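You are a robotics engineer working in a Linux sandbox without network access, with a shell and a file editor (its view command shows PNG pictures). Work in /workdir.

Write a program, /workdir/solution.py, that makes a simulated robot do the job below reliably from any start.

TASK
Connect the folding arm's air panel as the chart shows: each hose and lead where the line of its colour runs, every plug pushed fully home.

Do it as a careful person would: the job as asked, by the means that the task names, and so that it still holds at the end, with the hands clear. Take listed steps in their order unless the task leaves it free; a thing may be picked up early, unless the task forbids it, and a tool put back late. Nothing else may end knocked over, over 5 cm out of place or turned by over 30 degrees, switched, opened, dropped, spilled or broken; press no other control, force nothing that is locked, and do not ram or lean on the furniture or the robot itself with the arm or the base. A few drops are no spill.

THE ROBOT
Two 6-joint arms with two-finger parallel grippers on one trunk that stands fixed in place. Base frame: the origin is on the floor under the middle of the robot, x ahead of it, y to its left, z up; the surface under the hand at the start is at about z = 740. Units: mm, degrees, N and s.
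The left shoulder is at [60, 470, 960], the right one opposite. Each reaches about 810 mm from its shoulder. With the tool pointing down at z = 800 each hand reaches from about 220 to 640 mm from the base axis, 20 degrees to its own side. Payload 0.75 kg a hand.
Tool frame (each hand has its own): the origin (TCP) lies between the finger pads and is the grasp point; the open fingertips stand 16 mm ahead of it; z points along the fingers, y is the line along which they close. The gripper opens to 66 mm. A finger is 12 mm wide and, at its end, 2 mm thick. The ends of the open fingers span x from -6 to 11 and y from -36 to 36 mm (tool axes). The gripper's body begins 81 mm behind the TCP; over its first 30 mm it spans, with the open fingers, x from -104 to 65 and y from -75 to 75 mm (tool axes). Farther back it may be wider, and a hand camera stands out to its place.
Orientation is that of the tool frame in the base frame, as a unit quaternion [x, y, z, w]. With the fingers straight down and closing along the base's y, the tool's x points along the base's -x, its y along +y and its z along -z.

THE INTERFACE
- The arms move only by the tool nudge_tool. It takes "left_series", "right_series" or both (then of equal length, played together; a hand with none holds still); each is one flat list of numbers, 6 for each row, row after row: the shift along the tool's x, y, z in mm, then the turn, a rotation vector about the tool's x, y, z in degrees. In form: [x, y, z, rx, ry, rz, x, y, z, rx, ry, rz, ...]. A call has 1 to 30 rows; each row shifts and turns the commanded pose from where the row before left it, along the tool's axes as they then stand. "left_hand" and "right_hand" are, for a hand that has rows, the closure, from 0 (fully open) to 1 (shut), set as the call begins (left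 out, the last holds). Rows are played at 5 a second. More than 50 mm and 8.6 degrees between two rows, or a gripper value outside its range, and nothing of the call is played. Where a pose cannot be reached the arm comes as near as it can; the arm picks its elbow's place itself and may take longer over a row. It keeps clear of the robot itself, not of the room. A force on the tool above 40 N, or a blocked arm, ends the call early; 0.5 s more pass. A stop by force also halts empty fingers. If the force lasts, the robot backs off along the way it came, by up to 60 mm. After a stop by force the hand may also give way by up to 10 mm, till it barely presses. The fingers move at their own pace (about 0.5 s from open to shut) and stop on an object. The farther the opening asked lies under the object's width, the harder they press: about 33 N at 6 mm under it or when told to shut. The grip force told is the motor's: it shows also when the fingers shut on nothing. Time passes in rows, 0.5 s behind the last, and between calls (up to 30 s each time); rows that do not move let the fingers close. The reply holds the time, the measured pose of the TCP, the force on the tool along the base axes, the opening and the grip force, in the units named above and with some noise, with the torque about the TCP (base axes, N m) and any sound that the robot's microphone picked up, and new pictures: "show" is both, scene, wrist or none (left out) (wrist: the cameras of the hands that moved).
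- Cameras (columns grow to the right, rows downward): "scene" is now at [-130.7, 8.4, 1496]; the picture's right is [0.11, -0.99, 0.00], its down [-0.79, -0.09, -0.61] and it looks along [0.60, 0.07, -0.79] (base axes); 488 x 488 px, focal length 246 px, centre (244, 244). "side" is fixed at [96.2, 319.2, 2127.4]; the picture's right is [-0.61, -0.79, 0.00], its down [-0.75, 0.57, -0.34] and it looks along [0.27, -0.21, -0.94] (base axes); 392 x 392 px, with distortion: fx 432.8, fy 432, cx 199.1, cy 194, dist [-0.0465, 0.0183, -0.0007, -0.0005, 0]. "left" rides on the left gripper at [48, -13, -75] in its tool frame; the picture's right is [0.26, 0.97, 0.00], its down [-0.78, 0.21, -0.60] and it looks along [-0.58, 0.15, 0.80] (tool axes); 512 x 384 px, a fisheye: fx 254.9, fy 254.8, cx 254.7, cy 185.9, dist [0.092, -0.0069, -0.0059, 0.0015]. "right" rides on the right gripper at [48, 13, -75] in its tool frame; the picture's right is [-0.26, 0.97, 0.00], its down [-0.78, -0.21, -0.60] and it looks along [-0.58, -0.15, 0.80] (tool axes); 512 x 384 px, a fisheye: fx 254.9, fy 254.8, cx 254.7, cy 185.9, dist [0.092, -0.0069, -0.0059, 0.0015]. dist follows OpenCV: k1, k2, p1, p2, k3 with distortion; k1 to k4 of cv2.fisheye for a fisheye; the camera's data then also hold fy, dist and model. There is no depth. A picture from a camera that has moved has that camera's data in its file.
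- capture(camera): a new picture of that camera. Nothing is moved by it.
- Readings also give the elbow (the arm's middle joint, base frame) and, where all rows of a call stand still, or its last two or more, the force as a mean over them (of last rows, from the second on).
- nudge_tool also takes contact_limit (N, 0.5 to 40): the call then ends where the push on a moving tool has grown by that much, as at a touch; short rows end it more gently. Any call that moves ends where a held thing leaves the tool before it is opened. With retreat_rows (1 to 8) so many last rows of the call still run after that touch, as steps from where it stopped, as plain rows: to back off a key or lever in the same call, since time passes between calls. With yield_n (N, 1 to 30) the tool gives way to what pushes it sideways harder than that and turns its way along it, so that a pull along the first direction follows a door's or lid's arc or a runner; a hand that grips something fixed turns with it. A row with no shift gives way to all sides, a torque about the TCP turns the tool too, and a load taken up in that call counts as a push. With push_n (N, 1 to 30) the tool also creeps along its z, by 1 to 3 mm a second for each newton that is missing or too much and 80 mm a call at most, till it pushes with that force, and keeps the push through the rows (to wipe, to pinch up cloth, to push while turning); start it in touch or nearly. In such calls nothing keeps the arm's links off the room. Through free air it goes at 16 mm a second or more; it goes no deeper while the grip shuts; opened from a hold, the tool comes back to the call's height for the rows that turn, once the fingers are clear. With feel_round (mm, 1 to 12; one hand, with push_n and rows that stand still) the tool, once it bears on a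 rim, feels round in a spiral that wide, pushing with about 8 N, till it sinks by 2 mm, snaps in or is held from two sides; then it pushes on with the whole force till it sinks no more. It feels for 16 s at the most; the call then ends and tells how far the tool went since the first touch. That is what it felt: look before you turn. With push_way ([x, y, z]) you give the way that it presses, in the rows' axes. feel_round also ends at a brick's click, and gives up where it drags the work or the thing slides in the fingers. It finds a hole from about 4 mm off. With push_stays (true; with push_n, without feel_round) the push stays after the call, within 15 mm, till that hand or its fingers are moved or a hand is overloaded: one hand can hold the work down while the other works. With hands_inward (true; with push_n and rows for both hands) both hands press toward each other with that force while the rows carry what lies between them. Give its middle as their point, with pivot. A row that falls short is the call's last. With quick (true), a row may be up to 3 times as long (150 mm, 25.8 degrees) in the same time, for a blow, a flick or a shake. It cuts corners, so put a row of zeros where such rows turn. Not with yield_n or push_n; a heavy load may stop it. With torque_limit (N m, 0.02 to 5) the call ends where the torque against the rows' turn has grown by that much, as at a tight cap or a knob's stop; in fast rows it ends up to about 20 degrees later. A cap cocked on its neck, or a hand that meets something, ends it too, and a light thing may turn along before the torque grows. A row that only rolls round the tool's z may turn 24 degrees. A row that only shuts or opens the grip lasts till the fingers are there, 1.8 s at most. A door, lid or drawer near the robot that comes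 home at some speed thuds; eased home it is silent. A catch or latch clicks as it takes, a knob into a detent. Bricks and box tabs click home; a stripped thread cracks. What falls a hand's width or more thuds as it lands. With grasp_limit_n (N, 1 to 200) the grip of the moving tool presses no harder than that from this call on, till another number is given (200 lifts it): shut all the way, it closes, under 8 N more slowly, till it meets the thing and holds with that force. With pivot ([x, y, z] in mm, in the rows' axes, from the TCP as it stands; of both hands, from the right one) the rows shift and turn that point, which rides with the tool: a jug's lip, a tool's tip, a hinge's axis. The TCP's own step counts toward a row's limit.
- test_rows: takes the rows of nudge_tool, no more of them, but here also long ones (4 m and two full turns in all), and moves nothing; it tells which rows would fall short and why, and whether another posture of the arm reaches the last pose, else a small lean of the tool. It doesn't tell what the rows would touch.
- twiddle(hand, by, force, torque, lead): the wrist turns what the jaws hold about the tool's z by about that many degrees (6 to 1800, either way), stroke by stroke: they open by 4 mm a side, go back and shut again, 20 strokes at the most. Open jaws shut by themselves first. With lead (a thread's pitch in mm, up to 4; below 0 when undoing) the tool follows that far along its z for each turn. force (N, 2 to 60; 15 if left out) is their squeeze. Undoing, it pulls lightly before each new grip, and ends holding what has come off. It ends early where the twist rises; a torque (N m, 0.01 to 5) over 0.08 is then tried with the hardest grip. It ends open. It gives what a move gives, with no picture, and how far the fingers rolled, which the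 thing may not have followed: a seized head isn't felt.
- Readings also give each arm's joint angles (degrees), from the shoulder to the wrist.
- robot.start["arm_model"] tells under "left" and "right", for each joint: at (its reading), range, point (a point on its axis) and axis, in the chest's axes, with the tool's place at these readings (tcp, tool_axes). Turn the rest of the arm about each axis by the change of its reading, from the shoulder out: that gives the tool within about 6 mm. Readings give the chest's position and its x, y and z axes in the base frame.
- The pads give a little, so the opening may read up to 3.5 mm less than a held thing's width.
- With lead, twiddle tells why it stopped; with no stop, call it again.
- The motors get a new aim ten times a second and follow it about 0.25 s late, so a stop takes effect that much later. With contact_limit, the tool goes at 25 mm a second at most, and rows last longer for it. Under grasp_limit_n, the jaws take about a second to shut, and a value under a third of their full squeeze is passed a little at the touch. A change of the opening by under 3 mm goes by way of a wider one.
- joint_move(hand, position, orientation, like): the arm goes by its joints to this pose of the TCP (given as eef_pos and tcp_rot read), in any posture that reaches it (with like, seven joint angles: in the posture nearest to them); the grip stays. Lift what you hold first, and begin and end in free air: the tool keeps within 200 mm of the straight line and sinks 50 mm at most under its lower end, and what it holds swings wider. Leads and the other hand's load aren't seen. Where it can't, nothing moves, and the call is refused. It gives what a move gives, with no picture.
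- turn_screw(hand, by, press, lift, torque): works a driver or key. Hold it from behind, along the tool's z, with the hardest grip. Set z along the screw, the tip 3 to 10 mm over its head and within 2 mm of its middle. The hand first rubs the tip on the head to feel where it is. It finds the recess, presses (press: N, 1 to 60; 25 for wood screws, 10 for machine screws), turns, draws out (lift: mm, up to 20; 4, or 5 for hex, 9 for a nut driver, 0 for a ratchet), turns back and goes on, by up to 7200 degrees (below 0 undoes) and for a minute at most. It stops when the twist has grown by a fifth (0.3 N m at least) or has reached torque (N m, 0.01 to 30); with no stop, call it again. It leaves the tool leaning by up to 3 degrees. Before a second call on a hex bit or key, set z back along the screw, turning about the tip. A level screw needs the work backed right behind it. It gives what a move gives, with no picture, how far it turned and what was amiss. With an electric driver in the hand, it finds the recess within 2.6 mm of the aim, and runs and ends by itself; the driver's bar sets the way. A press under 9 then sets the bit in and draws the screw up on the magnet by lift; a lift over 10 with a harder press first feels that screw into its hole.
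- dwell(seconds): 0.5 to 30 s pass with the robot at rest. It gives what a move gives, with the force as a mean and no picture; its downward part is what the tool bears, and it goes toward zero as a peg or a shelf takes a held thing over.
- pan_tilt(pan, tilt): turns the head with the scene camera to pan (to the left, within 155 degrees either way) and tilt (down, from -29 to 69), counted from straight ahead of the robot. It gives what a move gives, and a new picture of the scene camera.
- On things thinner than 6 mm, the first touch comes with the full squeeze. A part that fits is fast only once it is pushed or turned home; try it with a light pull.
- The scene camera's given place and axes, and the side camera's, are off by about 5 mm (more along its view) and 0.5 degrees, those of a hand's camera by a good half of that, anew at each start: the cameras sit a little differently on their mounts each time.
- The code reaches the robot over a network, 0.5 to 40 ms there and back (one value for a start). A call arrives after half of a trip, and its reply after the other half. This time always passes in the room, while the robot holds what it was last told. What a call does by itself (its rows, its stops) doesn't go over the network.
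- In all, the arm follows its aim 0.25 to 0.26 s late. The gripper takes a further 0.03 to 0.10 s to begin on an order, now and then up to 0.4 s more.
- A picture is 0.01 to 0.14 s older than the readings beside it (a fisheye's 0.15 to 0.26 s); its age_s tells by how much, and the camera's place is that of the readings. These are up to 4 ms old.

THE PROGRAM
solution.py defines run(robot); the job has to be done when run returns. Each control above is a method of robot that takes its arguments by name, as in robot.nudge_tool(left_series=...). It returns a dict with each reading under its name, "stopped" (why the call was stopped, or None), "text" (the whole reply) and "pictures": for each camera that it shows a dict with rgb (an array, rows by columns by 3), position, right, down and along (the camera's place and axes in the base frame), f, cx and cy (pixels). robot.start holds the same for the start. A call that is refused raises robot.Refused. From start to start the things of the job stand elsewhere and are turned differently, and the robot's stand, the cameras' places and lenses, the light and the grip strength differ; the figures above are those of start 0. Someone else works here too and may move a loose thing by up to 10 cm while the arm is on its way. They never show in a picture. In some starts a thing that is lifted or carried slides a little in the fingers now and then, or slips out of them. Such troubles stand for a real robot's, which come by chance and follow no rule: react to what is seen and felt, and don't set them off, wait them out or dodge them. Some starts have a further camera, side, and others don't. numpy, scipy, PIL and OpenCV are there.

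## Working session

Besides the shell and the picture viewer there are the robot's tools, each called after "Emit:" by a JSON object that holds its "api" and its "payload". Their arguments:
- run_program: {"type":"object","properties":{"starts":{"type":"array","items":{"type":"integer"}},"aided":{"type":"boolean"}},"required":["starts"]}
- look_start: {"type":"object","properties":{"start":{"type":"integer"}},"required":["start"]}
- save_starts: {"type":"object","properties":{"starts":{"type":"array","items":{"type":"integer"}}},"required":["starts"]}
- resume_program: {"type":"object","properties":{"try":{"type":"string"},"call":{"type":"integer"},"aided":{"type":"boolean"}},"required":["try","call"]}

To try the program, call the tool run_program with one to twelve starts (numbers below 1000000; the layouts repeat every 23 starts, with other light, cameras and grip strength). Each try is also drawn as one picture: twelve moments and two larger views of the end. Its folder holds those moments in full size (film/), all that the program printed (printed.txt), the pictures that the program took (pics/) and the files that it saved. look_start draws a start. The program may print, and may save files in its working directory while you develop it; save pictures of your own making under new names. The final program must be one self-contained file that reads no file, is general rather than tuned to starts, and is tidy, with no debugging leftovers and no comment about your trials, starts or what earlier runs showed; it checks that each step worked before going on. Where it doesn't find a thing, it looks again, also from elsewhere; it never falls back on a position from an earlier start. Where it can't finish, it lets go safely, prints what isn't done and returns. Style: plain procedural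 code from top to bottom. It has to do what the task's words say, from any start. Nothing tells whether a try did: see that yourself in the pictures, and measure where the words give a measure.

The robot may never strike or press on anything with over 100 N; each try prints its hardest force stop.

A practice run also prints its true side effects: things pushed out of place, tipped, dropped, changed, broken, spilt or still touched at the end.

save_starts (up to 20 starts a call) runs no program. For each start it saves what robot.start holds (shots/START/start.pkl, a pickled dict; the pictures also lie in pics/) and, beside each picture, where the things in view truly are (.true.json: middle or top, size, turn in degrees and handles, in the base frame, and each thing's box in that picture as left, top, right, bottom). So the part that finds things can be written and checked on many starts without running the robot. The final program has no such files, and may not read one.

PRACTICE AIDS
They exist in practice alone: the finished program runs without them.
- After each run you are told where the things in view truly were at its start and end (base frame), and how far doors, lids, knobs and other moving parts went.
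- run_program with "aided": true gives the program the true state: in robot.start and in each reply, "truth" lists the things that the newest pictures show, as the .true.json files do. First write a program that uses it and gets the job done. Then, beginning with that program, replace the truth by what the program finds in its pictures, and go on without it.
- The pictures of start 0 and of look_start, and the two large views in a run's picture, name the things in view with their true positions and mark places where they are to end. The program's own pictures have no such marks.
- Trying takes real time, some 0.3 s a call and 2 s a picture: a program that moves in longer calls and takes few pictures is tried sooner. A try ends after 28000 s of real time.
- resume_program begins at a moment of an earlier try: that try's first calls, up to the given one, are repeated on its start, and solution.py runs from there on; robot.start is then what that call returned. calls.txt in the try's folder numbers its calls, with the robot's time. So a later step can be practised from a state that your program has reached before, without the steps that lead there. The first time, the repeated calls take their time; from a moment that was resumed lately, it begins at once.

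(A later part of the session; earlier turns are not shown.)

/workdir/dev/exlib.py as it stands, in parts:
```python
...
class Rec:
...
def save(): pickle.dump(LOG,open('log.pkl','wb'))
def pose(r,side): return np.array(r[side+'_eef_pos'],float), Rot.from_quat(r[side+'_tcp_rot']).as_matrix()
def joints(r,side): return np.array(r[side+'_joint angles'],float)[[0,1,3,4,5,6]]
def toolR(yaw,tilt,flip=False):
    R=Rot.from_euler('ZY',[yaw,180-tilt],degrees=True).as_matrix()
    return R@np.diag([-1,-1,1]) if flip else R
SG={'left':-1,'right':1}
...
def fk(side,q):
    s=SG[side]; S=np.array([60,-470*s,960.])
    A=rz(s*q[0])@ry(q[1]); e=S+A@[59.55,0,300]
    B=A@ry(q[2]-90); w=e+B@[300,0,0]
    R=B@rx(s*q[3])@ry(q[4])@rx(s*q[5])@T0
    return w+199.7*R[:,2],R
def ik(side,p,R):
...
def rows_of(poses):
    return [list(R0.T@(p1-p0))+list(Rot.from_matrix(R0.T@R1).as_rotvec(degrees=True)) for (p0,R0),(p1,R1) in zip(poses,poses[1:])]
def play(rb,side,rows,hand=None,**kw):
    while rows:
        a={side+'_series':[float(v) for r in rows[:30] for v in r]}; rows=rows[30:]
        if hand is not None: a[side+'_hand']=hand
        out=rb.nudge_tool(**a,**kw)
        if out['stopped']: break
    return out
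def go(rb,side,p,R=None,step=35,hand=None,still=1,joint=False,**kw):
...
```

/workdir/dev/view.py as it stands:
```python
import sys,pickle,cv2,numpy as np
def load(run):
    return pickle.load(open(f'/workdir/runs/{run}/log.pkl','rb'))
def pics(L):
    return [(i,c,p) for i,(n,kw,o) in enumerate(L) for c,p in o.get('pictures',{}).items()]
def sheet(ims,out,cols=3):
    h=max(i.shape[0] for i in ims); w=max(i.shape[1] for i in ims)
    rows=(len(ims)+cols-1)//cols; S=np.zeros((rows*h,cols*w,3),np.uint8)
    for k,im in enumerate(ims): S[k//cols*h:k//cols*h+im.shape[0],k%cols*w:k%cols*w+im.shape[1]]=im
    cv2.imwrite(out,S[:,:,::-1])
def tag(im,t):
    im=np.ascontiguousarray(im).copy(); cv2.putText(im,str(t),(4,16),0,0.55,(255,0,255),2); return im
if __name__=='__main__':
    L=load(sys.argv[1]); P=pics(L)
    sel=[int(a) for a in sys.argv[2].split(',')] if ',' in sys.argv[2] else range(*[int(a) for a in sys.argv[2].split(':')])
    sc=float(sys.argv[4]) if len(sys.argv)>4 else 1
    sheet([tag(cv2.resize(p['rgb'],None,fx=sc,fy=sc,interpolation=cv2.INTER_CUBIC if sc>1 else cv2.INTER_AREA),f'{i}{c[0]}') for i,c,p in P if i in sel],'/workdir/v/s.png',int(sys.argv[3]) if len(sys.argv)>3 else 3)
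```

View /workdir/v/s.png

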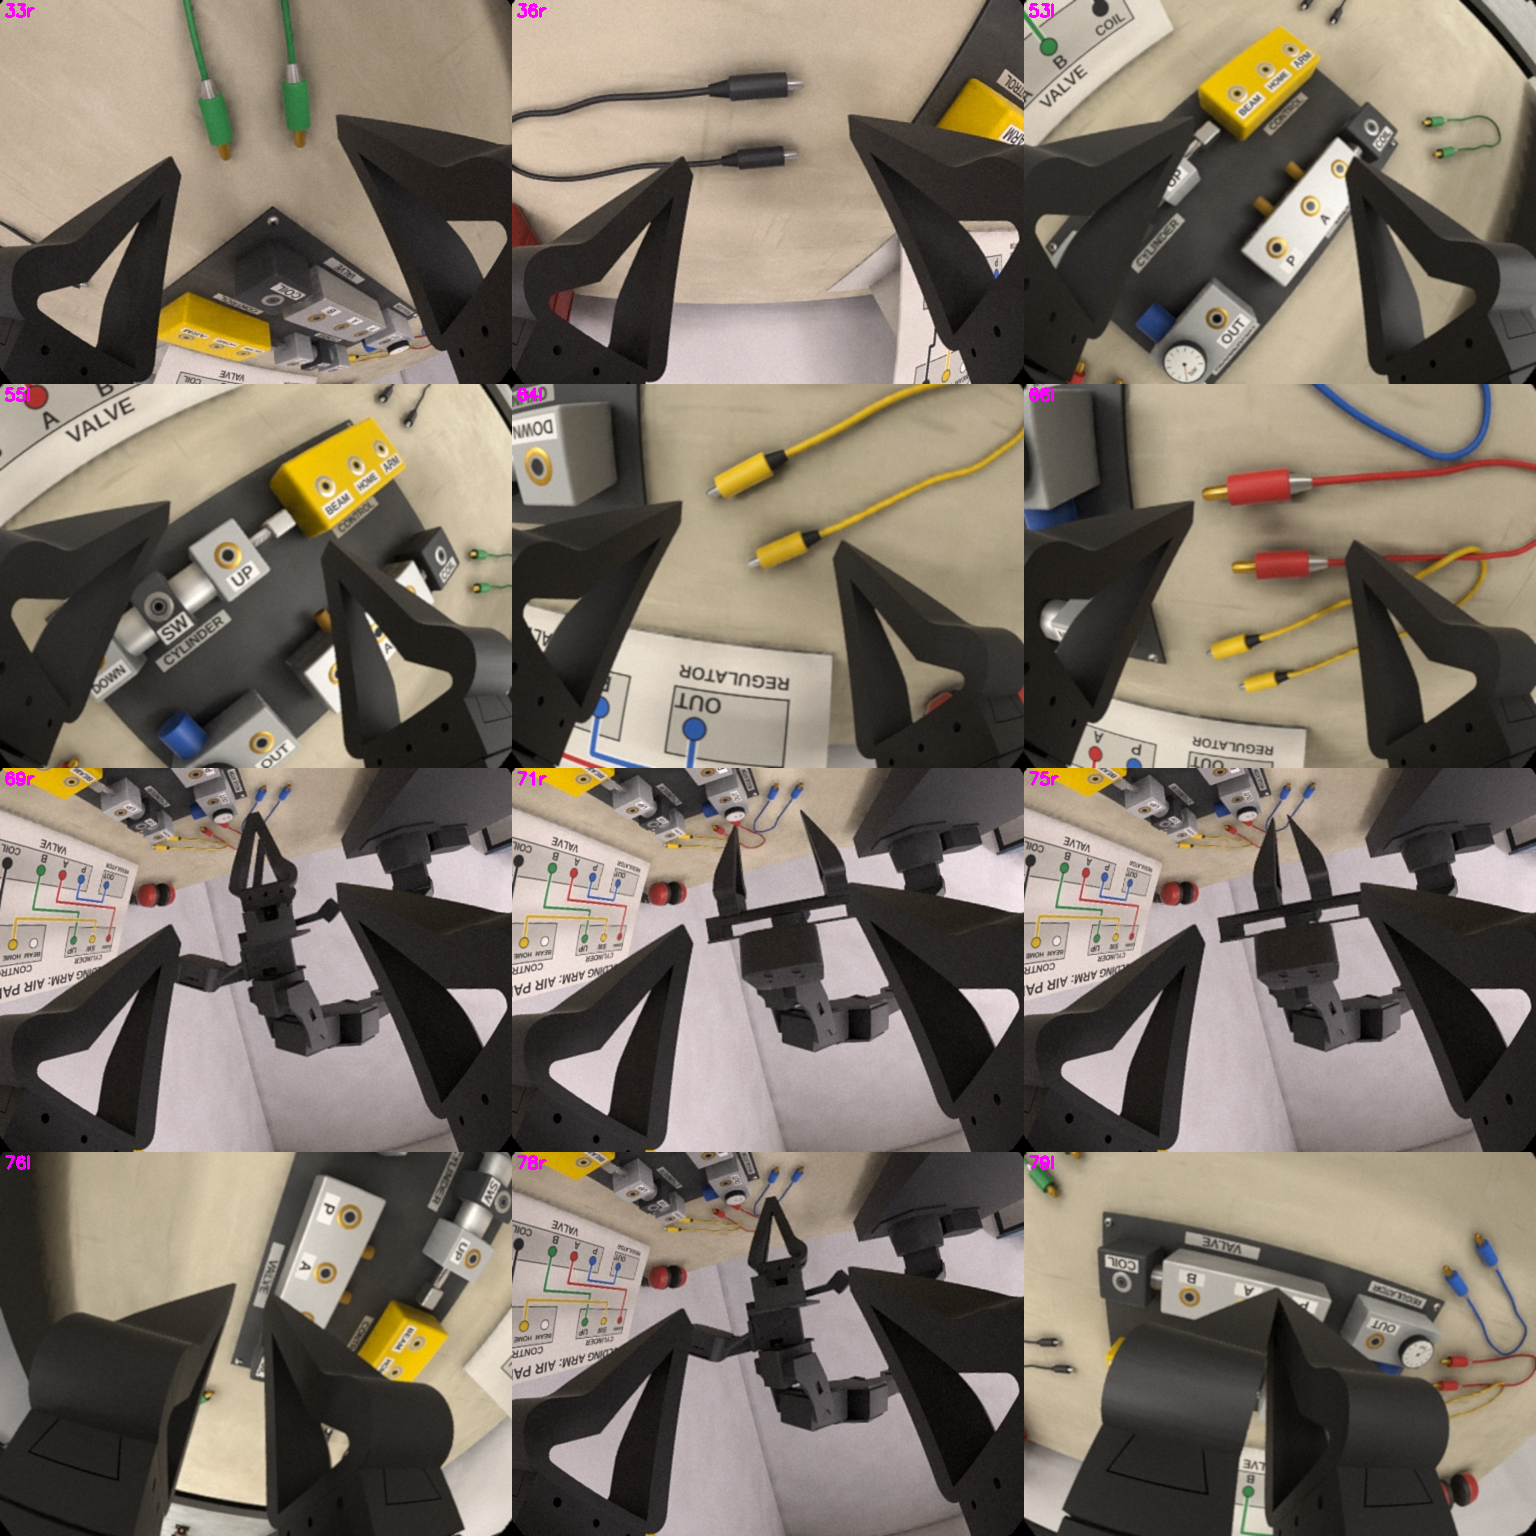

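```bash
cd /workdir; cat > dev/jm.py <<'E'
import sys; sys.path.insert(0,'/workdir/dev')
from exlib import *; from view import load
np.set_printoptions(precision=2)
def jac(side,q):
    p,R=fk(side,q); J=np.zeros((6,6))
    for j in range(6):
        d=np.zeros(6); d[j]=0.01; p2,R2=fk(side,q+d)
        J[:3,j]=(p2-p)/1000/np.radians(0.01); J[3:,j]=Rot.from_matrix(R2@R.T).as_rotvec()/np.radians(0.01)
    return J
if __name__=='__main__':
  L=load(sys.argv[1])
  for side in SG:
    p,R=pose(L[0][2],side); qprev=joints(L[0][2],side); D=[]
    for i,(n,kw,o) in enumerate(L):
        if n!='nudge_tool' or side+'_series' not in kw: continue
        for r in np.reshape(kw[side+'_series'],(-1,6)):
            p=p+R@r[:3]; R=R@Rot.from_rotvec(r[3:],degrees=True).as_matrix()
        qc=ik(side,p,R); qm=joints(o,side)
        if qc is None: continue
        tau=jac(side,qm).T@np.r_[o[side+'_contact_force'],o[side+'_torque']]
        D.append(np.r_[qc-qm,tau])
        if side=='right' or i>76: print(i,'dir',np.round(qc-qprev).astype(int),'cmd-meas',qc-qm,'tau',tau)
        qprev=qc
    D=np.array(D)
    for j in range(6): print(side,j,np.polyfit(np.radians(D[:,j]),D[:,6+j],1),np.corrcoef(D[:,j],D[:,6+j])[0,1].round(2))
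E
python3 dev/jm.py 004_start0
```

```text
77 dir [ 0  0  1  0  0 90] cmd-meas [-0.23 -0.3   0.48  0.51 -0.26 -0.13] tau [0.07 0.5  0.65 0.05 0.23 0.  ]
80 dir [0 0 0 0 0 0] cmd-meas [-0.14 -0.45  0.73  0.51 -0.47 -0.05] tau [-0.   -1.14 -1.52  0.03 -0.73  0.01]
81 dir [0 0 0 0 0 0] cmd-meas [-0.06 -0.59  0.59  0.51 -0.48 -0.07] tau [ 0.19 -0.43 -0.79 -0.01 -0.41 -0.02]
82 dir [0 0 0 0 0 0] cmd-meas [ 0.02 -0.74  0.64  0.51 -0.59  0.01] tau [ 0.82 -1.31 -2.12  0.24 -1.06 -0.02]
83 dir [0 0 0 0 0 0] cmd-meas [ 0.11 -0.88  0.79  0.51 -0.6   0.1 ] tau [-0.27 -1.56 -2.25 -0.2  -1.08 -0.06]
84 dir [0 0 0 0 0 0] cmd-meas [ 0.02 -0.74  0.44  0.51 -0.49  0.01] tau [ 0.11 -0.    0.25 -0.03  0.2   0.  ]
85 dir [0 0 0 0 0 0] cmd-meas [-0.06 -0.59  0.19  0.51 -0.38 -0.07] tau [-0.07 -0.16  0.22 -0.09  0.23 -0.02]
86 dir [0 0 0 0 0 0] cmd-meas [-0.14 -0.45 -0.07  0.51 -0.27 -0.15] tau [ 0.29  0.5   1.12  0.07  0.64 -0.01]
87 dir [0 0 0 0 0 0] cmd-meas [-0.23 -0.3  -0.22  0.51 -0.16 -0.23] tau [ 0.01  1.    1.87 -0.04  1.05  0.01]
88 dir [0 0 0 0 0 0] cmd-meas [-0.21 -0.16 -0.18  0.41 -0.25 -0.32] tau [-0.11  1.44  2.92 -0.1   1.68  0.  ]
89 dir [0 0 0 0 0 0] cmd-meas [-0.19 -0.01 -0.04  0.41 -0.33 -0.3 ] tau [-0.37  0.9   2.84 -0.19  1.9  -0.01]
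90 dir [0 0 1 0 0 0] cmd-meas [-0.03 -0.4   0.58  0.41 -0.56 -0.13] tau [ 0.06 -0.23  0.09  0.01  0.21  0.01]
91 dir [0 0 1 0 0 0] cmd-meas [ 0.14 -0.69  0.99  0.41 -0.68  0.03] tau [-0.38 -1.02 -1.87 -0.18 -1.   -0.04]
92 dir [0 0 1 0 0 0] cmd-meas [ 0.11 -0.98  1.09  0.41 -0.8   0.2 ] tau [-0.12 -1.59 -2.31 -0.11 -1.1  -0.04]
left 0 [-43.68   0.06] -0.31
left 1 [-23.44  -0.17] -0.31
left 2 [-143.79    0.61] -0.77
left 3 [-1.13  0.  ] -0.07
left 4 [50.29  0.49] 0.3
left 5 [-2.18 -0.01] -0.55
1 dir [ -4   2  12  -3 -29 -43] cmd-meas [-0.24  0.66  0.18 -0.21 -0.14 -0.17] tau [ 0.29 -1.47 -1.64  0.11 -0.63  0.06]
3 dir [  1   7  -3  -3 -18  -2] cmd-meas [ 0.1   0.85 -0.69 -0.18 -0.45 -0.29] tau [-0.4   0.66  2.63  0.04  1.91  0.04]
5 dir [ -2   0   7   5 -24 -10] cmd-meas [-0.25  0.6   0.59  0.46 -0.86 -1.02] tau [ 0.27 -1.91 -1.84 -0.03 -0.68 -0.04]
7 dir [ -6  -4  10 -12  -5  14] cmd-meas [-0.11 -1.65  0.54 -1.45 -0.36  1.3 ] tau [-0.27  0.09 -2.18 -0.04 -1.    0.02]
9 dir [  1   6 -13  10   0 -12] cmd-meas [ 0.06  0.97 -0.84 -0.46 -0.33  0.36] tau [-0.49 -0.34  1.91 -0.05  1.11 -0.02]
11 dir [  4 -10  14 -26  28  55] cmd-meas [ 0.24 -1.58  0.62 -0.86  0.33  0.74] tau [ 0.8   0.61 -1.8  -0.02 -1.53 -0.01]
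13 dir [ -17   -4    5   68   -1 -132] cmd-meas [-0.05 -1.34  0.34  0.11 -0.25 -0.4 ] tau [-0.59 -0.07 -2.06  0.2  -1.45 -0.02]
15 dir [  19   -2   16 -133  -36  171] cmd-meas [ 0.14 -1.51  0.48 -1.56 -0.08  1.18] tau [ 0.23  1.75 -0.59  0.01 -0.08  0.03]
17 dir [  0  -9 -20  89  38 -90] cmd-meas [-0.01 -1.44 -0.07  0.02 -0.11 -0.12] tau [-0.39  1.98  1.73 -0.07  0.5  -0.  ]
19 dir [ -4   8   3  33 -24 136] cmd-meas [-0.09  0.89  0.27 -0.38 -0.43  0.54] tau [-0.17 -0.71 -0.53  0.02 -0.2  -0.01]
21 dir [-4  7 -2  0 -3  0] cmd-meas [-0.14  0.76 -0.55 -0.88 -0.35  0.84] tau [-0.05  0.02  1.74 -0.14  0.89 -0.02]
23 dir [-6  4 -9  3  6 -7] cmd-meas [ 0.    0.39 -0.35 -1.02  0.05  0.91] tau [ 0.5  -0.11  1.45 -0.1   0.77 -0.03]
25 dir [ 5  7 -8 12 -9 -8] cmd-meas [ 0.13  0.51 -0.07  1.08 -0.56 -1.2 ] tau [ 0.27 -1.2   0.92  0.05  0.72  0.08]
27 dir [ 6 -7 11  5  2 -8] cmd-meas [ 0.27 -1.59  0.23 -1.1  -0.03  1.13] tau [-0.34  2.1  -0.54  0.05 -0.7   0.04]
29 dir [ -3 -18   6 -38  26  38] cmd-meas [ 0.27 -1.41  0.63 -0.81 -0.03  0.93] tau [-0.51  0.53 -2.08  0.02 -1.65  0.  ]
31 dir [   1   -1    4  -11   27 -173] cmd-meas [ 0.28 -1.18  0.43 -0.44  0.16  0.16] tau [-0.3  -0.34 -2.31 -0.09 -1.61 -0.  ]
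32 dir [  0   7  10   0 -17   0] cmd-meas [ 0.19  1.13  0.18 -0.36 -0.34 -0.43] tau [-0.1  -1.51 -1.38 -0.02 -0.23  0.01]
34 dir [ -3  -1 -16   0  19  27] cmd-meas [-0.07  0.24 -0.19 -0.37 -0.28  0.55] tau [ 0.53  0.95  2.1   0.18  1.03 -0.02]
35 dir [-17  25 -26   1 -15 -16] cmd-meas [-0.12  0.79 -0.83 -0.55 -0.36  0.08] tau [ 0.21  1.39  3.05 -0.02  2.18 -0.02]
37 dir [  7 -40  39  -1  16   7] cmd-meas [ 0.72 -1.08  0.33 -0.57  0.44  1.03] tau [-0.24 -0.24 -2.39 -0.08 -1.73 -0.01]
68 dir [  1   3   3  64 -24 -97] cmd-meas [ 0.37  0.53 -0.29 -0.2  -0.43 -0.01] tau [ 1.41 -0.02  1.63 -0.37  1.02 -0.02]
right 0 [2.05 0.03] 0.02
right 1 [-31.14  -0.01] -0.53
right 2 [-206.13    0.06] -0.91
right 3 [ 1.54 -0.01] 0.14
right 4 [-115.17   -0.49] -0.5
right 5 [-0.36  0.  ] -0.15
```

```bash
cd /workdir; cat > dev/cam.py <<'E'
import numpy as np, cv2
from scipy.spatial.transform import Rotation as Rot
def campose(p): 
    R=np.array([p['right'],p['down'],p['along']],float).T; u,_,v=np.linalg.svd(R); return np.array(p['position'],float),u@v
def proj(p,X):
    X=np.asarray(X,float)
    if p.get('model')=='fisheye':
        r=np.hypot(X[...,0],X[...,1])+1e-9; t=np.arctan2(r,X[...,2]); k=p['dist']; t2=t*t
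        s=t*(1+t2*(k[0]+t2*(k[1]+t2*(k[2]+t2*k[3]))))/r
    else: s=1/X[...,2]
    return np.stack([p['cx']+p['f']*s*X[...,0],p['cy']+p.get('fy',p['f'])*s*X[...,1]],-1)
def ray(p,uv):
    uv=np.asarray(uv,float); x=(uv[...,0]-p['cx'])/p['f']; y=(uv[...,1]-p['cy'])/p.get('fy',p['f'])
    if p.get('model')=='fisheye':
        d=np.hypot(x,y)+1e-9; t=d.copy(); k=p['dist']
        for _ in range(12): t2=t*t; t=d/(1+t2*(k[0]+t2*(k[1]+t2*(k[2]+t2*k[3]))))
        return np.stack([x/d*np.sin(t),y/d*np.sin(t),np.cos(t)],-1)
    v=np.stack([x,y,np.ones_like(x)],-1); return v/np.linalg.norm(v,axis=-1,keepdims=True)
def sample(p,C,X,img=None):
    uv=proj(p,(X-C[0])@C[1]).astype(np.float32)
    return cv2.remap(p['rgb'] if img is None else img,uv[...,0],uv[...,1],cv2.INTER_LINEAR)
E
cat > dev/ba0.py <<'E'
import sys; sys.path.insert(0,'/workdir/dev')
from view import *; from cam import *
from scipy.optimize import least_squares
np.set_printoptions(precision=2,suppress=True)
L=load('004_start0'); P={i:p for i,c,p in pics(L) if i>0}
O={20:dict(OUT=(172,75),P=(209,116),A=(236,147),B=(268,183),COIL=(315,237),UP=(286,36),SW=(254,13),BEAM=(354,91),FR=(307,290),FL=(142,83),g1=(285,372)),
26:dict(DOWN=(153,51),SW=(179,72),UP=(213,97),BEAM=(298,167),HOME=(345,207),OUT=(92,157),B=(188,303),COIL=(250,375),RL=(185,44)),
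30:dict(P=(183,23),A=(212,50),B=(244,82),COIL=(291,131),HOME=(356,21),ARM=(392,52),FR=(287,186),RR=(425,62)),
2:dict(COIL=(212,92),B=(283,116),A=(326,133),HOME=(205,195),BEAM=(240,202),UP=(315,215),FR=(187,13)),
4:dict(COIL=(134,10),B=(246,49),A=(308,77),P=(353,99),ARM=(98,148),HOME=(147,156),BEAM=(192,164),UP=(285,178)),
53:dict(BEAM=(214,92),HOME=(242,69),ARM=(267,49),COIL=(347,127),B=(316,169),A=(286,205),P=(253,247),OUT=(193,318),RL=(29,247)),
55:dict(BEAM=(325,101),HOME=(356,81),ARM=(381,65),UP=(227,171),SW=(158,222),OUT=(263,358),COIL=(441,170)),
18:dict(COIL=(212,34),B=(276,60),A=(312,78),P=(342,92),ARM=(163,123),HOME=(197,130),BEAM=(228,137),UP=(291,152),RR=(133,117)),
22:dict(OUT=(89,62),P=(123,103),A=(152,135),B=(190,176),COIL=(252,241),BEAM=(291,42),HOME=(336,74),ARM=(386,111),FR=(263,304),RR=(433,118)),
28:dict(OUT=(168,58),P=(212,116),A=(249,166),B=(296,228),COIL=(361,317),UP=(324,19),BEAM=(429,96),FR=(335,373),FL=(132,71)),
64:dict(DOWN=(26,82)),79:dict(COIL=(97,129),B=(165,145),OUT=(351,188),FR=(85,70))}
del O[20]['g1']
names=sorted({n for o in O.values() for n in o}); ids=list(O)
def tri(n):
    A=np.zeros((3,3));b=np.zeros(3)
    for i in ids:
        if n in O[i]:
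            c,R=campose(P[i]); d=R@ray(P[i],O[i][n]); M=np.eye(3)-np.outer(d,d); A+=M; b+=M@c
    return np.linalg.solve(A,b)
x0=np.r_[np.concatenate([tri(n) for n in names]),np.zeros(6*len(ids))]
def res(x):
    X=dict(zip(names,x[:3*len(names)].reshape(-1,3))); D=x[3*len(names):].reshape(-1,6); r=[]
    for i,d in zip(ids,D):
        c,R=campose(P[i]); c=c+d[:3]; R=Rot.from_rotvec(d[3:],degrees=True).as_matrix()@R
        for n,uv in O[i].items(): r+=list((proj(P[i],(X[n]-c)@R)-uv)/0.6)
        r+=list(d[:3]/8)+list(d[3:]/3)
    return np.array(r)
s=least_squares(res,x0,loss='soft_l1'); X=dict(zip(names,s.x[:3*len(names)].reshape(-1,3))); print(s.cost)
for i,d in zip(ids,s.x[3*len(names):].reshape(-1,6)): print(i,d)
o=(X['FR']+X['FL']+X['RR']+X['RL'])/4; ey=X['FL']-X['FR']+X['RL']-X['RR']; ey/=np.linalg.norm(ey); ex=X['RL']+X['RR']-X['FL']-X['FR']; ez=np.cross(ex,ey); ez/=np.linalg.norm(ez); ex=np.cross(ey,ez)
print(o,ex,ez)
for n in names: print(n,X[n],np.array([ex,ey,ez])@(X[n]-o))
E
python3 dev/ba0.py
```

```text
66.89201351363553
20 [ 0.75 -2.18 -2.91  0.28 -0.21 -0.18]
26 [-0.56 -5.32  1.33  0.68 -0.68 -0.43]
30 [-2.17  0.6  -4.63  0.26  0.2  -0.34]
2 [ 1.41  1.66 -0.41 -0.76  1.27 -0.36]
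4 [ 3.84 -3.4  -0.75 -0.89  0.86 -0.5 ]
53 [-0.83  2.63  4.71 -2.43  0.65  0.38]
55 [-8.86  6.08  5.7  -3.4  -0.74  0.84]
18 [ 0.05  2.47 -5.73 -0.77  0.33 -1.09]
22 [ 0.99 -3.4  -1.3   0.52 -0.32 -0.59]
28 [ 2.6  -5.43  0.08  1.32 -1.13 -0.9 ]
64 [-1.65  0.03 -0.38  0.09  0.38 -0.37]
79 [ 1.98  7.13  4.82 -1.12  2.41  0.83]
[517.38  91.08 757.53] [ 1. -0. -0.] [ 0.   -0.01  1.  ]
A [455.8   71.75 789.84] [-61.57 -19.27  32.37]
ARM [572.6  -43.94 795.98] [  55.68 -134.43   39.85]
B [455.45  25.31 790.94] [-61.73 -65.69  33.92]
BEAM [573.26  36.73 794.76] [ 56.03 -53.77  37.86]
COIL [455.45 -36.28 791.67] [ -61.49 -127.27   35.23]
DOWN [577.07 256.98 784.43] [ 58.99 166.38  25.42]
FL [419.09 245.45 763.3 ] [-98.9  154.03   4.09]
FR [417.09 -73.63 752.05] [ -99.63 -165.15   -4.09]
HOME [572.8   -3.59 794.92] [ 55.72 -94.09  38.41]
OUT [455.94 194.86 788.25] [-61.91 103.83  29.6 ]
P [455.68 118.44 788.21] [-61.87  27.41  30.29]
RL [616.97 267.32 754.93] [ 98.9  176.6   -4.09]
RR [616.36 -74.83 759.84] [  99.63 -165.48    4.09]
SW [574.05 189.35 790.5 ] [56.22 98.81 32.14]
UP [573.21 134.53 791.85] [55.59 43.99 34.01]
```

```bash
cd /workdir; cat > dev/pan.py <<'E'
import sys; sys.path.insert(0,'/workdir/dev')
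from view import *; from cam import *
from scipy.optimize import least_squares
np.set_printoptions(precision=2,suppress=True,linewidth=150)
def ring_match(p,C,X,brass,search=6,res=0.3,R=np.eye(3)):
    n=int((8.5+search)/res); g=np.arange(-n,n+1)*res; gx,gy=np.meshgrid(g,g)
    W=X+gx[...,None]*R[:,0]+gy[...,None]*R[:,1]
    im=sample(p,C,W).astype(np.float32).mean(2)
    m=int(5/res); r=np.hypot(gx,gy)[n-m:n+m+1,n-m:n+m+1]
    T=np.clip((r-2.6)/1.0,0,1).astype(np.float32)
    S=cv2.matchTemplate(im,T,cv2.TM_CCOEFF_NORMED,mask=(r<5).astype(np.float32)); S[~np.isfinite(S)]=0
    k=int(3/res); S=S[k:-k,k:-k]
    y,x=np.unravel_index(S.argmax(),S.shape); 
    if min(x,y)==0 or max(x,y)==len(S)-1: return 0,X
    dx=(S[y,x+1]-S[y,x-1])/(2*(2*S[y,x]-S[y,x+1]-S[y,x-1])); dy=(S[y+1,x]-S[y-1,x])/(2*(2*S[y,x]-S[y+1,x]-S[y-1,x]))
    h=len(S)//2
    return S[y,x],X+(x+dx-h)*res*R[:,0]+(y+dy-h)*res*R[:,1]
E
cat >> dev/ba0.py <<'E'
ims=[]
for i in [22,28,55,53]:
    d=s.x[3*len(names):].reshape(-1,6)[ids.index(i)]; c,R=campose(P[i]); C=(c+d[:3],Rot.from_rotvec(d[3:],degrees=True).as_matrix()@R)
    gy,gx=np.meshgrid(np.arange(300,-100,-0.55),np.arange(640,390,-0.55))
    ims.append(sample(P[i],C,np.stack([gx,gy,gx*0+791],-1)))
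row=[]
for i,n in [(28,'B'),(28,'COIL'),(28,'BEAM'),(55,'SW'),(55,'UP'),(53,'OUT')]:
    d=s.x[3*len(names):].reshape(-1,6)[ids.index(i)]; c,R=campose(P[i]); C=(c+d[:3],Rot.from_rotvec(d[3:],degrees=True).as_matrix()@R)
    gy,gx=np.meshgrid(np.arange(12,-12,-0.1),np.arange(12,-12,-0.1))
    row.append(sample(P[i],C,X[n]+np.stack([gx,gy,gx*0],-1)))
ims=[np.hstack(ims[:2]),np.hstack(ims[2:])]
cv2.imwrite('/workdir/v/s.png',np.vstack([i[:,:1440] for i in ims]+[np.hstack(row)])[:,:,::-1])
E
python3 dev/ba0.py >/dev/null
```

```text
(no output)
```

View /workdir/v/s.png

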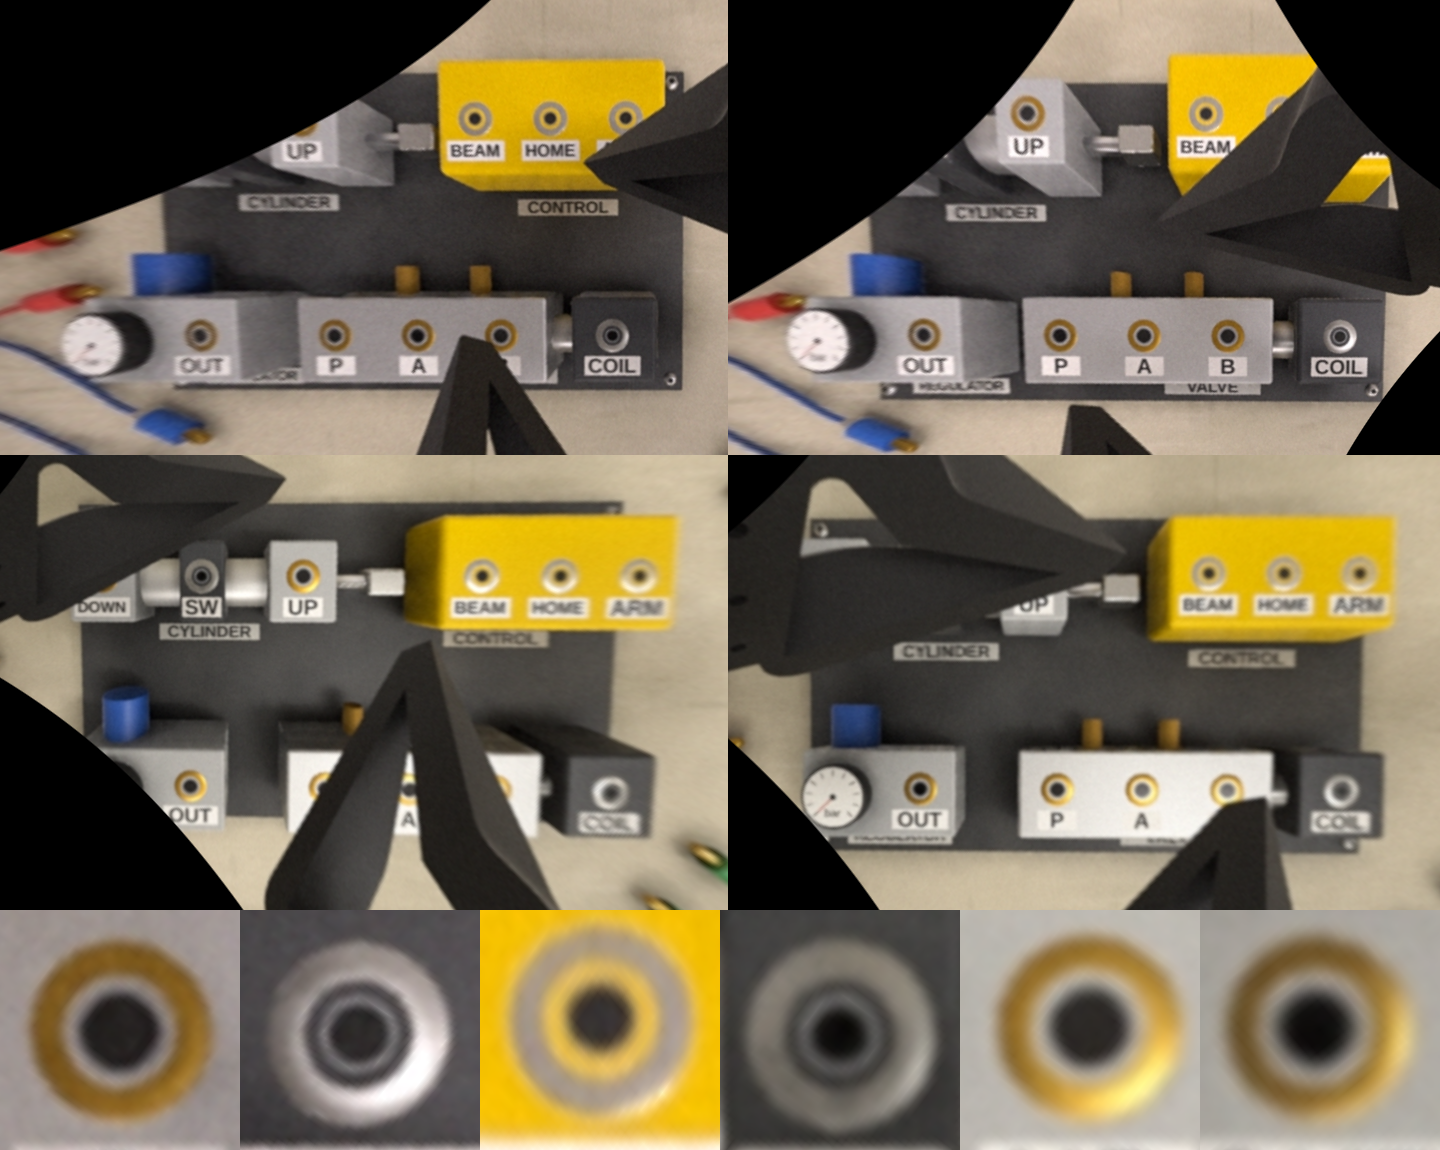

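```bash
cd /workdir; cat > dev/pan.py <<'E'
import sys; sys.path.insert(0,'/workdir/dev')
from view import *; from cam import *
from scipy.optimize import least_squares
from scipy import ndimage
np.set_printoptions(precision=2,suppress=True,linewidth=150)
SOCK=dict(COIL=(-62,-128),B=(-62,-66),A=(-62,-20),P=(-62,26),OUT=(-62,102),ARM=(56,-138),HOME=(56,-96),BEAM=(56,-54),UP=(56,44),SW=(56,100),DOWN=(56,156))
def ring_map(top,res):
    f=cv2.GaussianBlur(top.astype(np.float32),(0,0),0.5/res)
    gx=cv2.Sobel(f,cv2.CV_32F,1,0)/(8*res); gy=cv2.Sobel(f,cv2.CV_32F,0,1)/(8*res)
    a=(gx*gx-gy*gy).sum(2); b=(2*gx*gy).sum(2); m=(gx*gx+gy*gy).sum(2)+60
    n=int(11/res); x,y=np.meshgrid(np.arange(-n,n+1)*res,np.arange(-n,n+1)*res); r=np.hypot(x,y)+1e-6
    w=np.exp(-(r-9)**2/1.5)+1.5*np.exp(-((r-4.4)/1.7)**4); w/=w.sum()
    return cv2.filter2D(a/m,-1,w*(x*x-y*y)/r**2)+cv2.filter2D(b/m,-1,w*2*x*y/r**2)
def peak(S,y,x):
    dx=(S[y,x+1]-S[y,x-1])/(2*(2*S[y,x]-S[y,x+1]-S[y,x-1])+1e-9); dy=(S[y+1,x]-S[y-1,x])/(2*(2*S[y,x]-S[y+1,x]-S[y-1,x])+1e-9)
    return x+dx,y+dy
def ring_at(p,C,X,search,res=0.4):
    n=int((12+search)/res); g=np.arange(-n,n+1)*res; gx,gy=np.meshgrid(g,g)
    S=ring_map(sample(p,C,X+np.stack([gx,gy,gx*0],-1)),res)
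    y,x=np.unravel_index(np.where(np.hypot(gx,gy)<search,S,-1).argmax(),S.shape); u,v=peak(S,y,x)
    return S[y,x],proj(p,(X+[(u-n)*res,(v-n)*res,0]-C[0])@C[1])
def shifted(C,d): return C[0]+d[:3],Rot.from_rotvec(d[3:],degrees=True).as_matrix()@C[1]
def locate(p,W,verbose=False):
    C0=campose(p); d=np.zeros(6)
    for search in (20,6,3):
        C=shifted(C0,d); obs={}
        for n,X in W.items():
            uv=proj(p,(X-C[0])@C[1])
            if not(5<uv[0]<507 and 5<uv[1]<379): continue
            s,uv=ring_at(p,C,X,search,0.7 if search>10 else 0.4)
            if s>0.42: obs[n]=(uv,s)
        if len(obs)<3: return None,obs
        def res(d):
            C=shifted(C0,d); return np.r_[np.concatenate([(proj(p,(W[n]-C[0])@C[1])-uv)/0.3 for n,(uv,s) in obs.items()]),d[:3]/15,d[3:]/4]
        s=least_squares(res,d,loss='soft_l1'); d=s.x
    return d,obs
if __name__=='__main__':
    L=load('004_start0'); P=[(i,c,p) for i,c,p in pics(L) if c in('left','right')]
    W={n:np.array([517.4+x,91+y,791.]) for n,(x,y) in SOCK.items()}
    A=[]
    for i,c,p in P:
        d,obs=locate(p,W)
        if d is not None and len(obs)>=5: A.append((i,c,p,d,obs))
    names=list(W)
    def res(x,k=False):
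        X=dict(zip(names,x[:33].reshape(-1,3))); r=[]
        for (i,c,p,_,obs),d in zip(A,x[33:].reshape(-1,6)):
            C=shifted(campose(p),d); e=np.array([proj(p,(X[n]-C[0])@C[1])-uv for n,(uv,s) in obs.items()])
            if k: print(i,c,d,len(obs),np.linalg.norm(e,axis=1).round(1))
            r+=list(e.ravel()/0.2)+list(d[:3]/8)+list(d[3:]/3)
        r+=list((x[2:33:3]-791)/K)
        return np.array(r)
    for K in (5,0.01):
        s=least_squares(res,np.r_[np.concatenate([W[n] for n in names]),np.concatenate([a[3] for a in A])],loss='soft_l1'); res(s.x,K<1); print(s.cost)
        X=s.x[:33].reshape(-1,3); ey=X[4]-X[0]; ey[2]=0; ey/=np.linalg.norm(ey); print(X[0],ey)
        print({n:((x-X[0])@np.array([[ey[1],-ey[0],0],ey,[0,0,1]]).T).round(1).tolist() for n,x in zip(names,X)})
E
time python3 dev/pan.py
```

```text
2589.5294559937543
[454.71 -35.39 790.33] [0. 1. 0.]
{'COIL': [0.0, 0.0, 0.0], 'B': [0.2, 61.4, 0.1], 'A': [0.1, 107.4, -0.0], 'P': [0.1, 153.4, -0.2], 'OUT': [0.0, 228.3, -0.5], 'ARM': [117.1, -7.5, 2.8], 'HOME': [116.9, 32.6, 2.8], 'BEAM': [116.9, 72.8, 2.8], 'UP': [116.9, 166.7, 2.7], 'SW': [117.1, 221.2, 2.6], 'DOWN': [117.1, 276.0, 2.6]}
0 right [-21.37  24.58 -16.92  -1.76  -2.6   -5.25] 5 [0.5 3.9 0.1 0.4 1.2]
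2 right [ 4.33 -1.08 -0.24  0.55  3.34 -0.11] 8 [0.1 0.1 0.  0.  0.1 0.  0.  0.1]
4 right [ 4.37 -4.12  0.42  0.15  2.95 -0.56] 10 [1.2 0.1 0.  0.1 0.1 0.1 0.1 0.1 0.2 0.2]
6 right [ 5.64 -4.48  0.73 -0.06  2.41 -1.07] 8 [0.1 0.1 0.1 0.1 0.1 0.1 0.1 0.1]
8 right [ 3.03 -2.2   1.11  0.06  1.99 -1.84] 6 [0.3 0.2 0.1 0.2 0.1 0.2]
10 right [ 2.55 -4.67  0.07 -0.05  2.11 -1.38] 7 [0.7 0.4 0.3 0.1 0.2 0.2 0.2]
18 right [ 5.24 -0.44 -4.37  0.17  2.69 -0.56] 11 [0.1 0.  0.1 0.1 0.1 0.1 0.  0.1 0.1 0.1 0. ]
20 right [ 4.07 -3.2  -6.05  0.8   1.77 -0.48] 8 [0.1 0.  0.  0.  0.1 0.1 0.1 0.1]
22 right [ 2.15 -3.1  -3.68  0.96  1.9  -0.95] 8 [0.1 0.2 0.1 0.  0.2 0.4 0.1 0. ]
24 right [-0.57 -2.47 -3.32  1.15  1.92 -0.69] 10 [0.2 0.1 0.1 0.2 0.2 0.1 0.1 0.1 0.1 0.2]
26 right [ 1.99 -5.26 -3.28  0.99  1.82 -0.46] 8 [0.2 0.2 0.1 0.1 0.1 0.1 0.1 0.2]
28 right [ 5.83 -4.78 -1.18  1.45  1.75 -0.92] 7 [0.  0.1 0.  0.  0.1 0.  0. ]
30 right [ 1.63 -1.79 -6.64  1.16  2.28 -0.42] 6 [0.1 0.1 0.  0.  0.1 0.1]
33 right [-11.21   2.47   3.82   0.01   0.51  -2.4 ] 6 [0.7 0.3 0.3 0.  0.5 0.2]
39 left [-3.27  0.65  3.09 -1.61  2.98  1.12] 5 [0.  0.1 0.1 0.1 0.1]
41 left [-1.83  3.37  3.16 -1.17  3.12  0.91] 8 [0.1 0.1 0.1 1.9 0.1 0.  0.2 0. ]
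43 left [-6.97  2.32  0.3  -1.07  1.45  1.05] 6 [0.  0.1 0.1 0.2 0.2 0. ]
45 left [-4.42  5.43 -0.48 -0.83  0.9   1.18] 5 [0.1 0.2 0.1 0.1 0. ]
47 left [ 3.04  4.37  3.48 -1.38  3.02  1.43] 7 [  0.5   0.1   0.4   0.2   0.1   0.3 462.5]
51 left [ 0.37  3.56 -0.15 -0.97  3.18  0.63] 9 [0.2 0.  0.2 0.2 0.2 0.1 0.1 0.1 0.1]
53 left [-2.88 -0.28  1.4  -1.99  1.51  0.48] 8 [0.1 0.6 0.1 0.1 0.  0.2 0.  0. ]
55 left [-2.36  0.49  0.41 -2.73  3.24  0.72] 6 [0.1 0.3 0.3 0.2 0.3 0.4]
57 left [-4.21  2.61  0.24 -0.93  2.68  0.84] 6 [0.1 0.1 0.1 0.2 0.2 0.3]
59 left [ 0.75  1.84  3.36 -1.64  1.88  0.89] 7 [0.1 0.1 0.1 0.  0.1 0.1 0. ]
61 left [-8.54 -1.99 -1.98 -1.81  1.34  0.67] 8 [0.3 0.2 0.1 0.1 0.1 0.2 0.6 0.2]
76 left [ 3.53  4.05  0.87 -0.55  3.32  0.51] 6 [0.1 0.1 0.1 0.1 0.  0. ]
2595.3906583029875
[451.03 -34.99 791.  ] [0. 1. 0.]
{'COIL': [0.0, 0.0, 0.0], 'B': [0.2, 61.3, 0.0], 'A': [0.1, 107.2, 0.0], 'P': [0.1, 153.1, 0.0], 'OUT': [0.0, 227.6, -0.0], 'ARM': [116.8, -7.5, 0.0], 'HOME': [116.6, 32.5, 0.0], 'BEAM': [116.7, 72.7, 0.0], 'UP': [116.6, 166.3, 0.0], 'SW': [116.8, 220.6, 0.0], 'DOWN': [116.9, 275.4, 0.0]}
real	0m24.594s
user	0m29.881s
sys	0m0.295s
```

```bash
cd /workdir && cat > dev/ex2.py <<'E'
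np.set_printoptions(precision=2)
def run(robot):
    rb=Rec(robot); t0=time.time(); side='right'
    try:
        go(rb,side,[470,0,900],toolR(50,42),joint=True)
        p=np.array([470,0,870.]); R=toolR(50,42); qc=ik(side,p,R)
        o=rb.joint_move(hand=side,position=list(p),orientation=list(Rot.from_matrix(R).as_quat())); print(o['text'][:0],o['t'],o['stopped'])
        def rep(tag,o): print(tag,'t',o['t'],'lag',qc-ik(side,*pose(o,side)),'q',ik(side,*pose(o,side))-q00,o[side+'_contact_force'])
        q00=qc.copy()
        rep('jm',o)
        for k in range(3): rep('dwell',rb.dwell(seconds=2+3*k))
        for amp in [0.4]*5+[-0.4]*10+[0.4]*5+[2,-4,4,-2]:
            q1=qc+amp*np.array([0.4,1.2,-0.8,1,0.7,1])
            o=play(rb,side,rows_of([fk(side,qc),fk(side,q1)])+[[0]*6]); qc=q1
            rep(amp,o)
            if abs(amp)>1: rep('  dwell',rb.dwell(seconds=1)); rb.capture(camera=side)
        for j in range(6):
            for amp in [3,-6,3]:
                q1=qc.copy(); q1[j]+=amp*(0.5 if j<3 else 1)
                o=play(rb,side,rows_of([fk(side,qc+(q1-qc)*k/3) for k in range(4)])+[[0]*6]*2); qc=q1
                rep((j,amp),o); rb.capture(camera=side)
        print('real',time.time()-t0)
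    finally: save()
E
cat dev/exlib.py dev/ex2.py > solution.py
```

```text
(no output)
```

Emit:
{"api": "run_program", "payload": {"starts": [0]}}

```text
start 0: the program ran to its end; ended at 76 s after 73 calls; force stops 0; side effects: none; picture: runs/005_start0/film.png
truly, at the start (base frame, mm): blue hose middle [403.0, 392.0, 743.0]; blue hose plug middle [339.0, 300.0, 747.0], turned 150.0 degrees; blue hose plug middle [383.0, 281.0, 747.0], turned 149.0 degrees; red hose middle [471.0, 469.0, 746.0]; red hose plug middle [476.0, 354.0, 747.0], turned -168.0 degrees; red hose plug middle [517.0, 370.0, 747.0], turned -170.0 degrees; green hose middle [297.0, -237.0, 743.0]; green hose plug middle [342.0, -133.0, 747.0], turned -32.0 degrees; green hose plug middle [381.0, -162.0, 747.0], turned -27.0 degrees; black lead middle [647.0, -289.0, 743.0]; black lead plug middle [594.0, -192.0, 746.0], turned 24.0 degrees; black lead plug middle [640.0, -179.0, 746.0], turned 32.0 degrees; yellow lead middle [550.0, 445.0, 745.0]; yellow lead plug middle [591.0, 344.0, 746.0], turned 34.0 degrees; yellow lead plug middle [633.0, 370.0, 746.0], turned 35.0 degrees
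truly, at the end (base frame, mm): blue hose middle [403.0, 392.0, 743.0]; blue hose plug middle [339.0, 300.0, 747.0], turned 150.0 degrees; blue hose plug middle [383.0, 281.0, 747.0], turned 149.0 degrees; red hose middle [471.0, 469.0, 746.0]; red hose plug middle [476.0, 354.0, 747.0], turned -168.0 degrees; red hose plug middle [517.0, 370.0, 747.0], turned -170.0 degrees; green hose middle [297.0, -237.0, 743.0]; green hose plug middle [342.0, -133.0, 747.0], turned -32.0 degrees; green hose plug middle [381.0, -162.0, 747.0], turned -27.0 degrees; black lead middle [647.0, -289.0, 743.0]; black lead plug middle [594.0, -192.0, 746.0], turned 24.0 degrees; black lead plug middle [640.0, -179.0, 746.0], turned 32.0 degrees; yellow lead middle [550.0, 445.0, 745.0]; yellow lead plug middle [591.0, 344.0, 746.0], turned 34.0 degrees; yellow lead plug middle [633.0, 370.0, 746.0], turned 35.0 degrees; chart middle [822.0, 214.0, 873.0], turned -91.0 degrees
 [ 0.33 -0.38 -0.86 -0.5   0.22  0.93] q [ 0.47  2.78 -0.74  2.5   1.18  1.07] [-6.2, -6.8, 0.4]
  dwell t 45.7 lag [ 0.31 -0.41 -0.73 -0.43  0.13  0.85] q [ 0.49  2.81 -0.87  2.43  1.27  1.15] [-5.3, -5.6, 0.7]
-2 t 46.7 lag [-0.05 -2.78  0.56 -0.31 -0.87  0.12] q [ 0.05  2.78 -0.56  0.31  0.87 -0.12] [6.1, 7.7, -1.5]
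  dwell t 48.2 lag [ 0.02 -2.71  0.31 -0.71 -0.52  0.58] q [-0.02  2.71 -0.31  0.71  0.52 -0.58] [5.2, 6.1, -1.5]
(0, 3) t 49.7 lag [ 0.23 -2.75  0.17 -0.46 -0.3   0.3 ] q [ 1.27  2.75 -0.17  0.46  0.3  -0.3 ] [3.5, 4.6, -2.2]
(0, -6) t 51.3 lag [-0.04 -2.62  0.01 -0.33 -0.32  0.25] q [-1.46  2.62 -0.01  0.33  0.32 -0.25] [2.3, 2.4, -2.4]
(0, 3) t 52.8 lag [ 0.08 -2.64  0.07  0.21 -0.49 -0.26] q [-0.08  2.64 -0.07 -0.21  0.49  0.26] [-0.3, 1.4, -3.3]
(1, 3) t 54.3 lag [ 0.07 -1.12  0.    0.46 -0.24 -0.47] q [-0.07  2.62 -0.   -0.46  0.24  0.47] [1.3, 1.9, 1.4]
(1, -6) t 55.9 lag [ 0.1  -2.73 -0.05 -0.18 -0.26  0.05] q [-0.1   1.23  0.05  0.18  0.26 -0.05] [4.1, 5.8, -2.8]
(1, 3) t 57.4 lag [-0.   -1.19 -0.24  0.65  0.07 -0.84] q [ 0.    1.19  0.24 -0.65 -0.07  0.84] [-1.4, -1.8, 0.6]
(2, 3) t 58.9 lag [-0.01 -1.23  0.38 -0.03 -0.2   0.17] q [ 0.01  1.23  1.12  0.03  0.2  -0.17] [2.0, 3.5, 0.6]
(2, -6) t 60.5 lag [-0.04 -1.22 -0.84 -0.09 -0.23  0.21] q [ 0.04  1.22 -0.66  0.09  0.23 -0.21] [-3.8, -3.3, -1.8]
(2, 3) t 62.0 lag [-0.02 -1.25  0.05  1.14 -0.1  -1.26] q [ 0.02  1.25 -0.05 -1.14  0.1   1.26] [2.0, 0.5, -0.2]
(3, 3) t 63.5 lag [ 0.   -1.27  0.07  0.82 -0.19 -0.37] q [-0.    1.27 -0.07  2.18  0.19  0.37] [1.5, 3.0, 0.1]
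(3, -6) t 65.1 lag [-0.   -1.25 -0.09 -0.3  -0.07  0.04] q [ 0.    1.25  0.09 -2.7   0.07 -0.04] [3.0, 1.5, 0.1]
(3, 3) t 66.6 lag [-0.   -1.19 -0.17  1.15 -0.02 -0.71] q [ 0.    1.19  0.17 -1.15  0.02  0.71] [-0.5, 0.0, -0.4]
(4, 3) t 68.1 lag [ 0.02 -1.25  0.    0.13 -0.38  0.22] q [-0.02  1.25 -0.   -0.13  3.38 -0.22] [-0.5, -0.9, 0.0]
(4, -6) t 69.7 lag [ 0.   -1.24  0.   -0.29 -0.78  0.14] q [-0.    1.24 -0.    0.29 -2.22 -0.14] [0.7, 1.0, 0.8]
(4, 3) t 71.2 lag [-0.03 -1.22 -0.06  0.35 -0.1  -0.24] q [ 0.03  1.22  0.06 -0.35  0.1   0.24] [-1.5, -0.8, -0.5]
(5, 3) t 72.7 lag [-0.   -1.24 -0.02  0.21 -0.07 -0.27] q [ 0.    1.24  0.02 -0.21  0.07  3.27] [-0.9, 0.0, -1.0]
(5, -6) t 74.3 lag [ 0.01 -1.21 -0.11 -0.38 -0.12  0.14] q [-0.01  1.21  0.11  0.38  0.12 -3.14] [0.3, 0.8, 0.2]
(5, 3) t 75.8 lag [ 0.02 -1.23 -0.06 -0.03 -0.17  0.28] q [-0.02  1.23  0.06  0.03  0.17 -0.28] [1.9, 1.4, 0.5]
real 49.18744444847107
```

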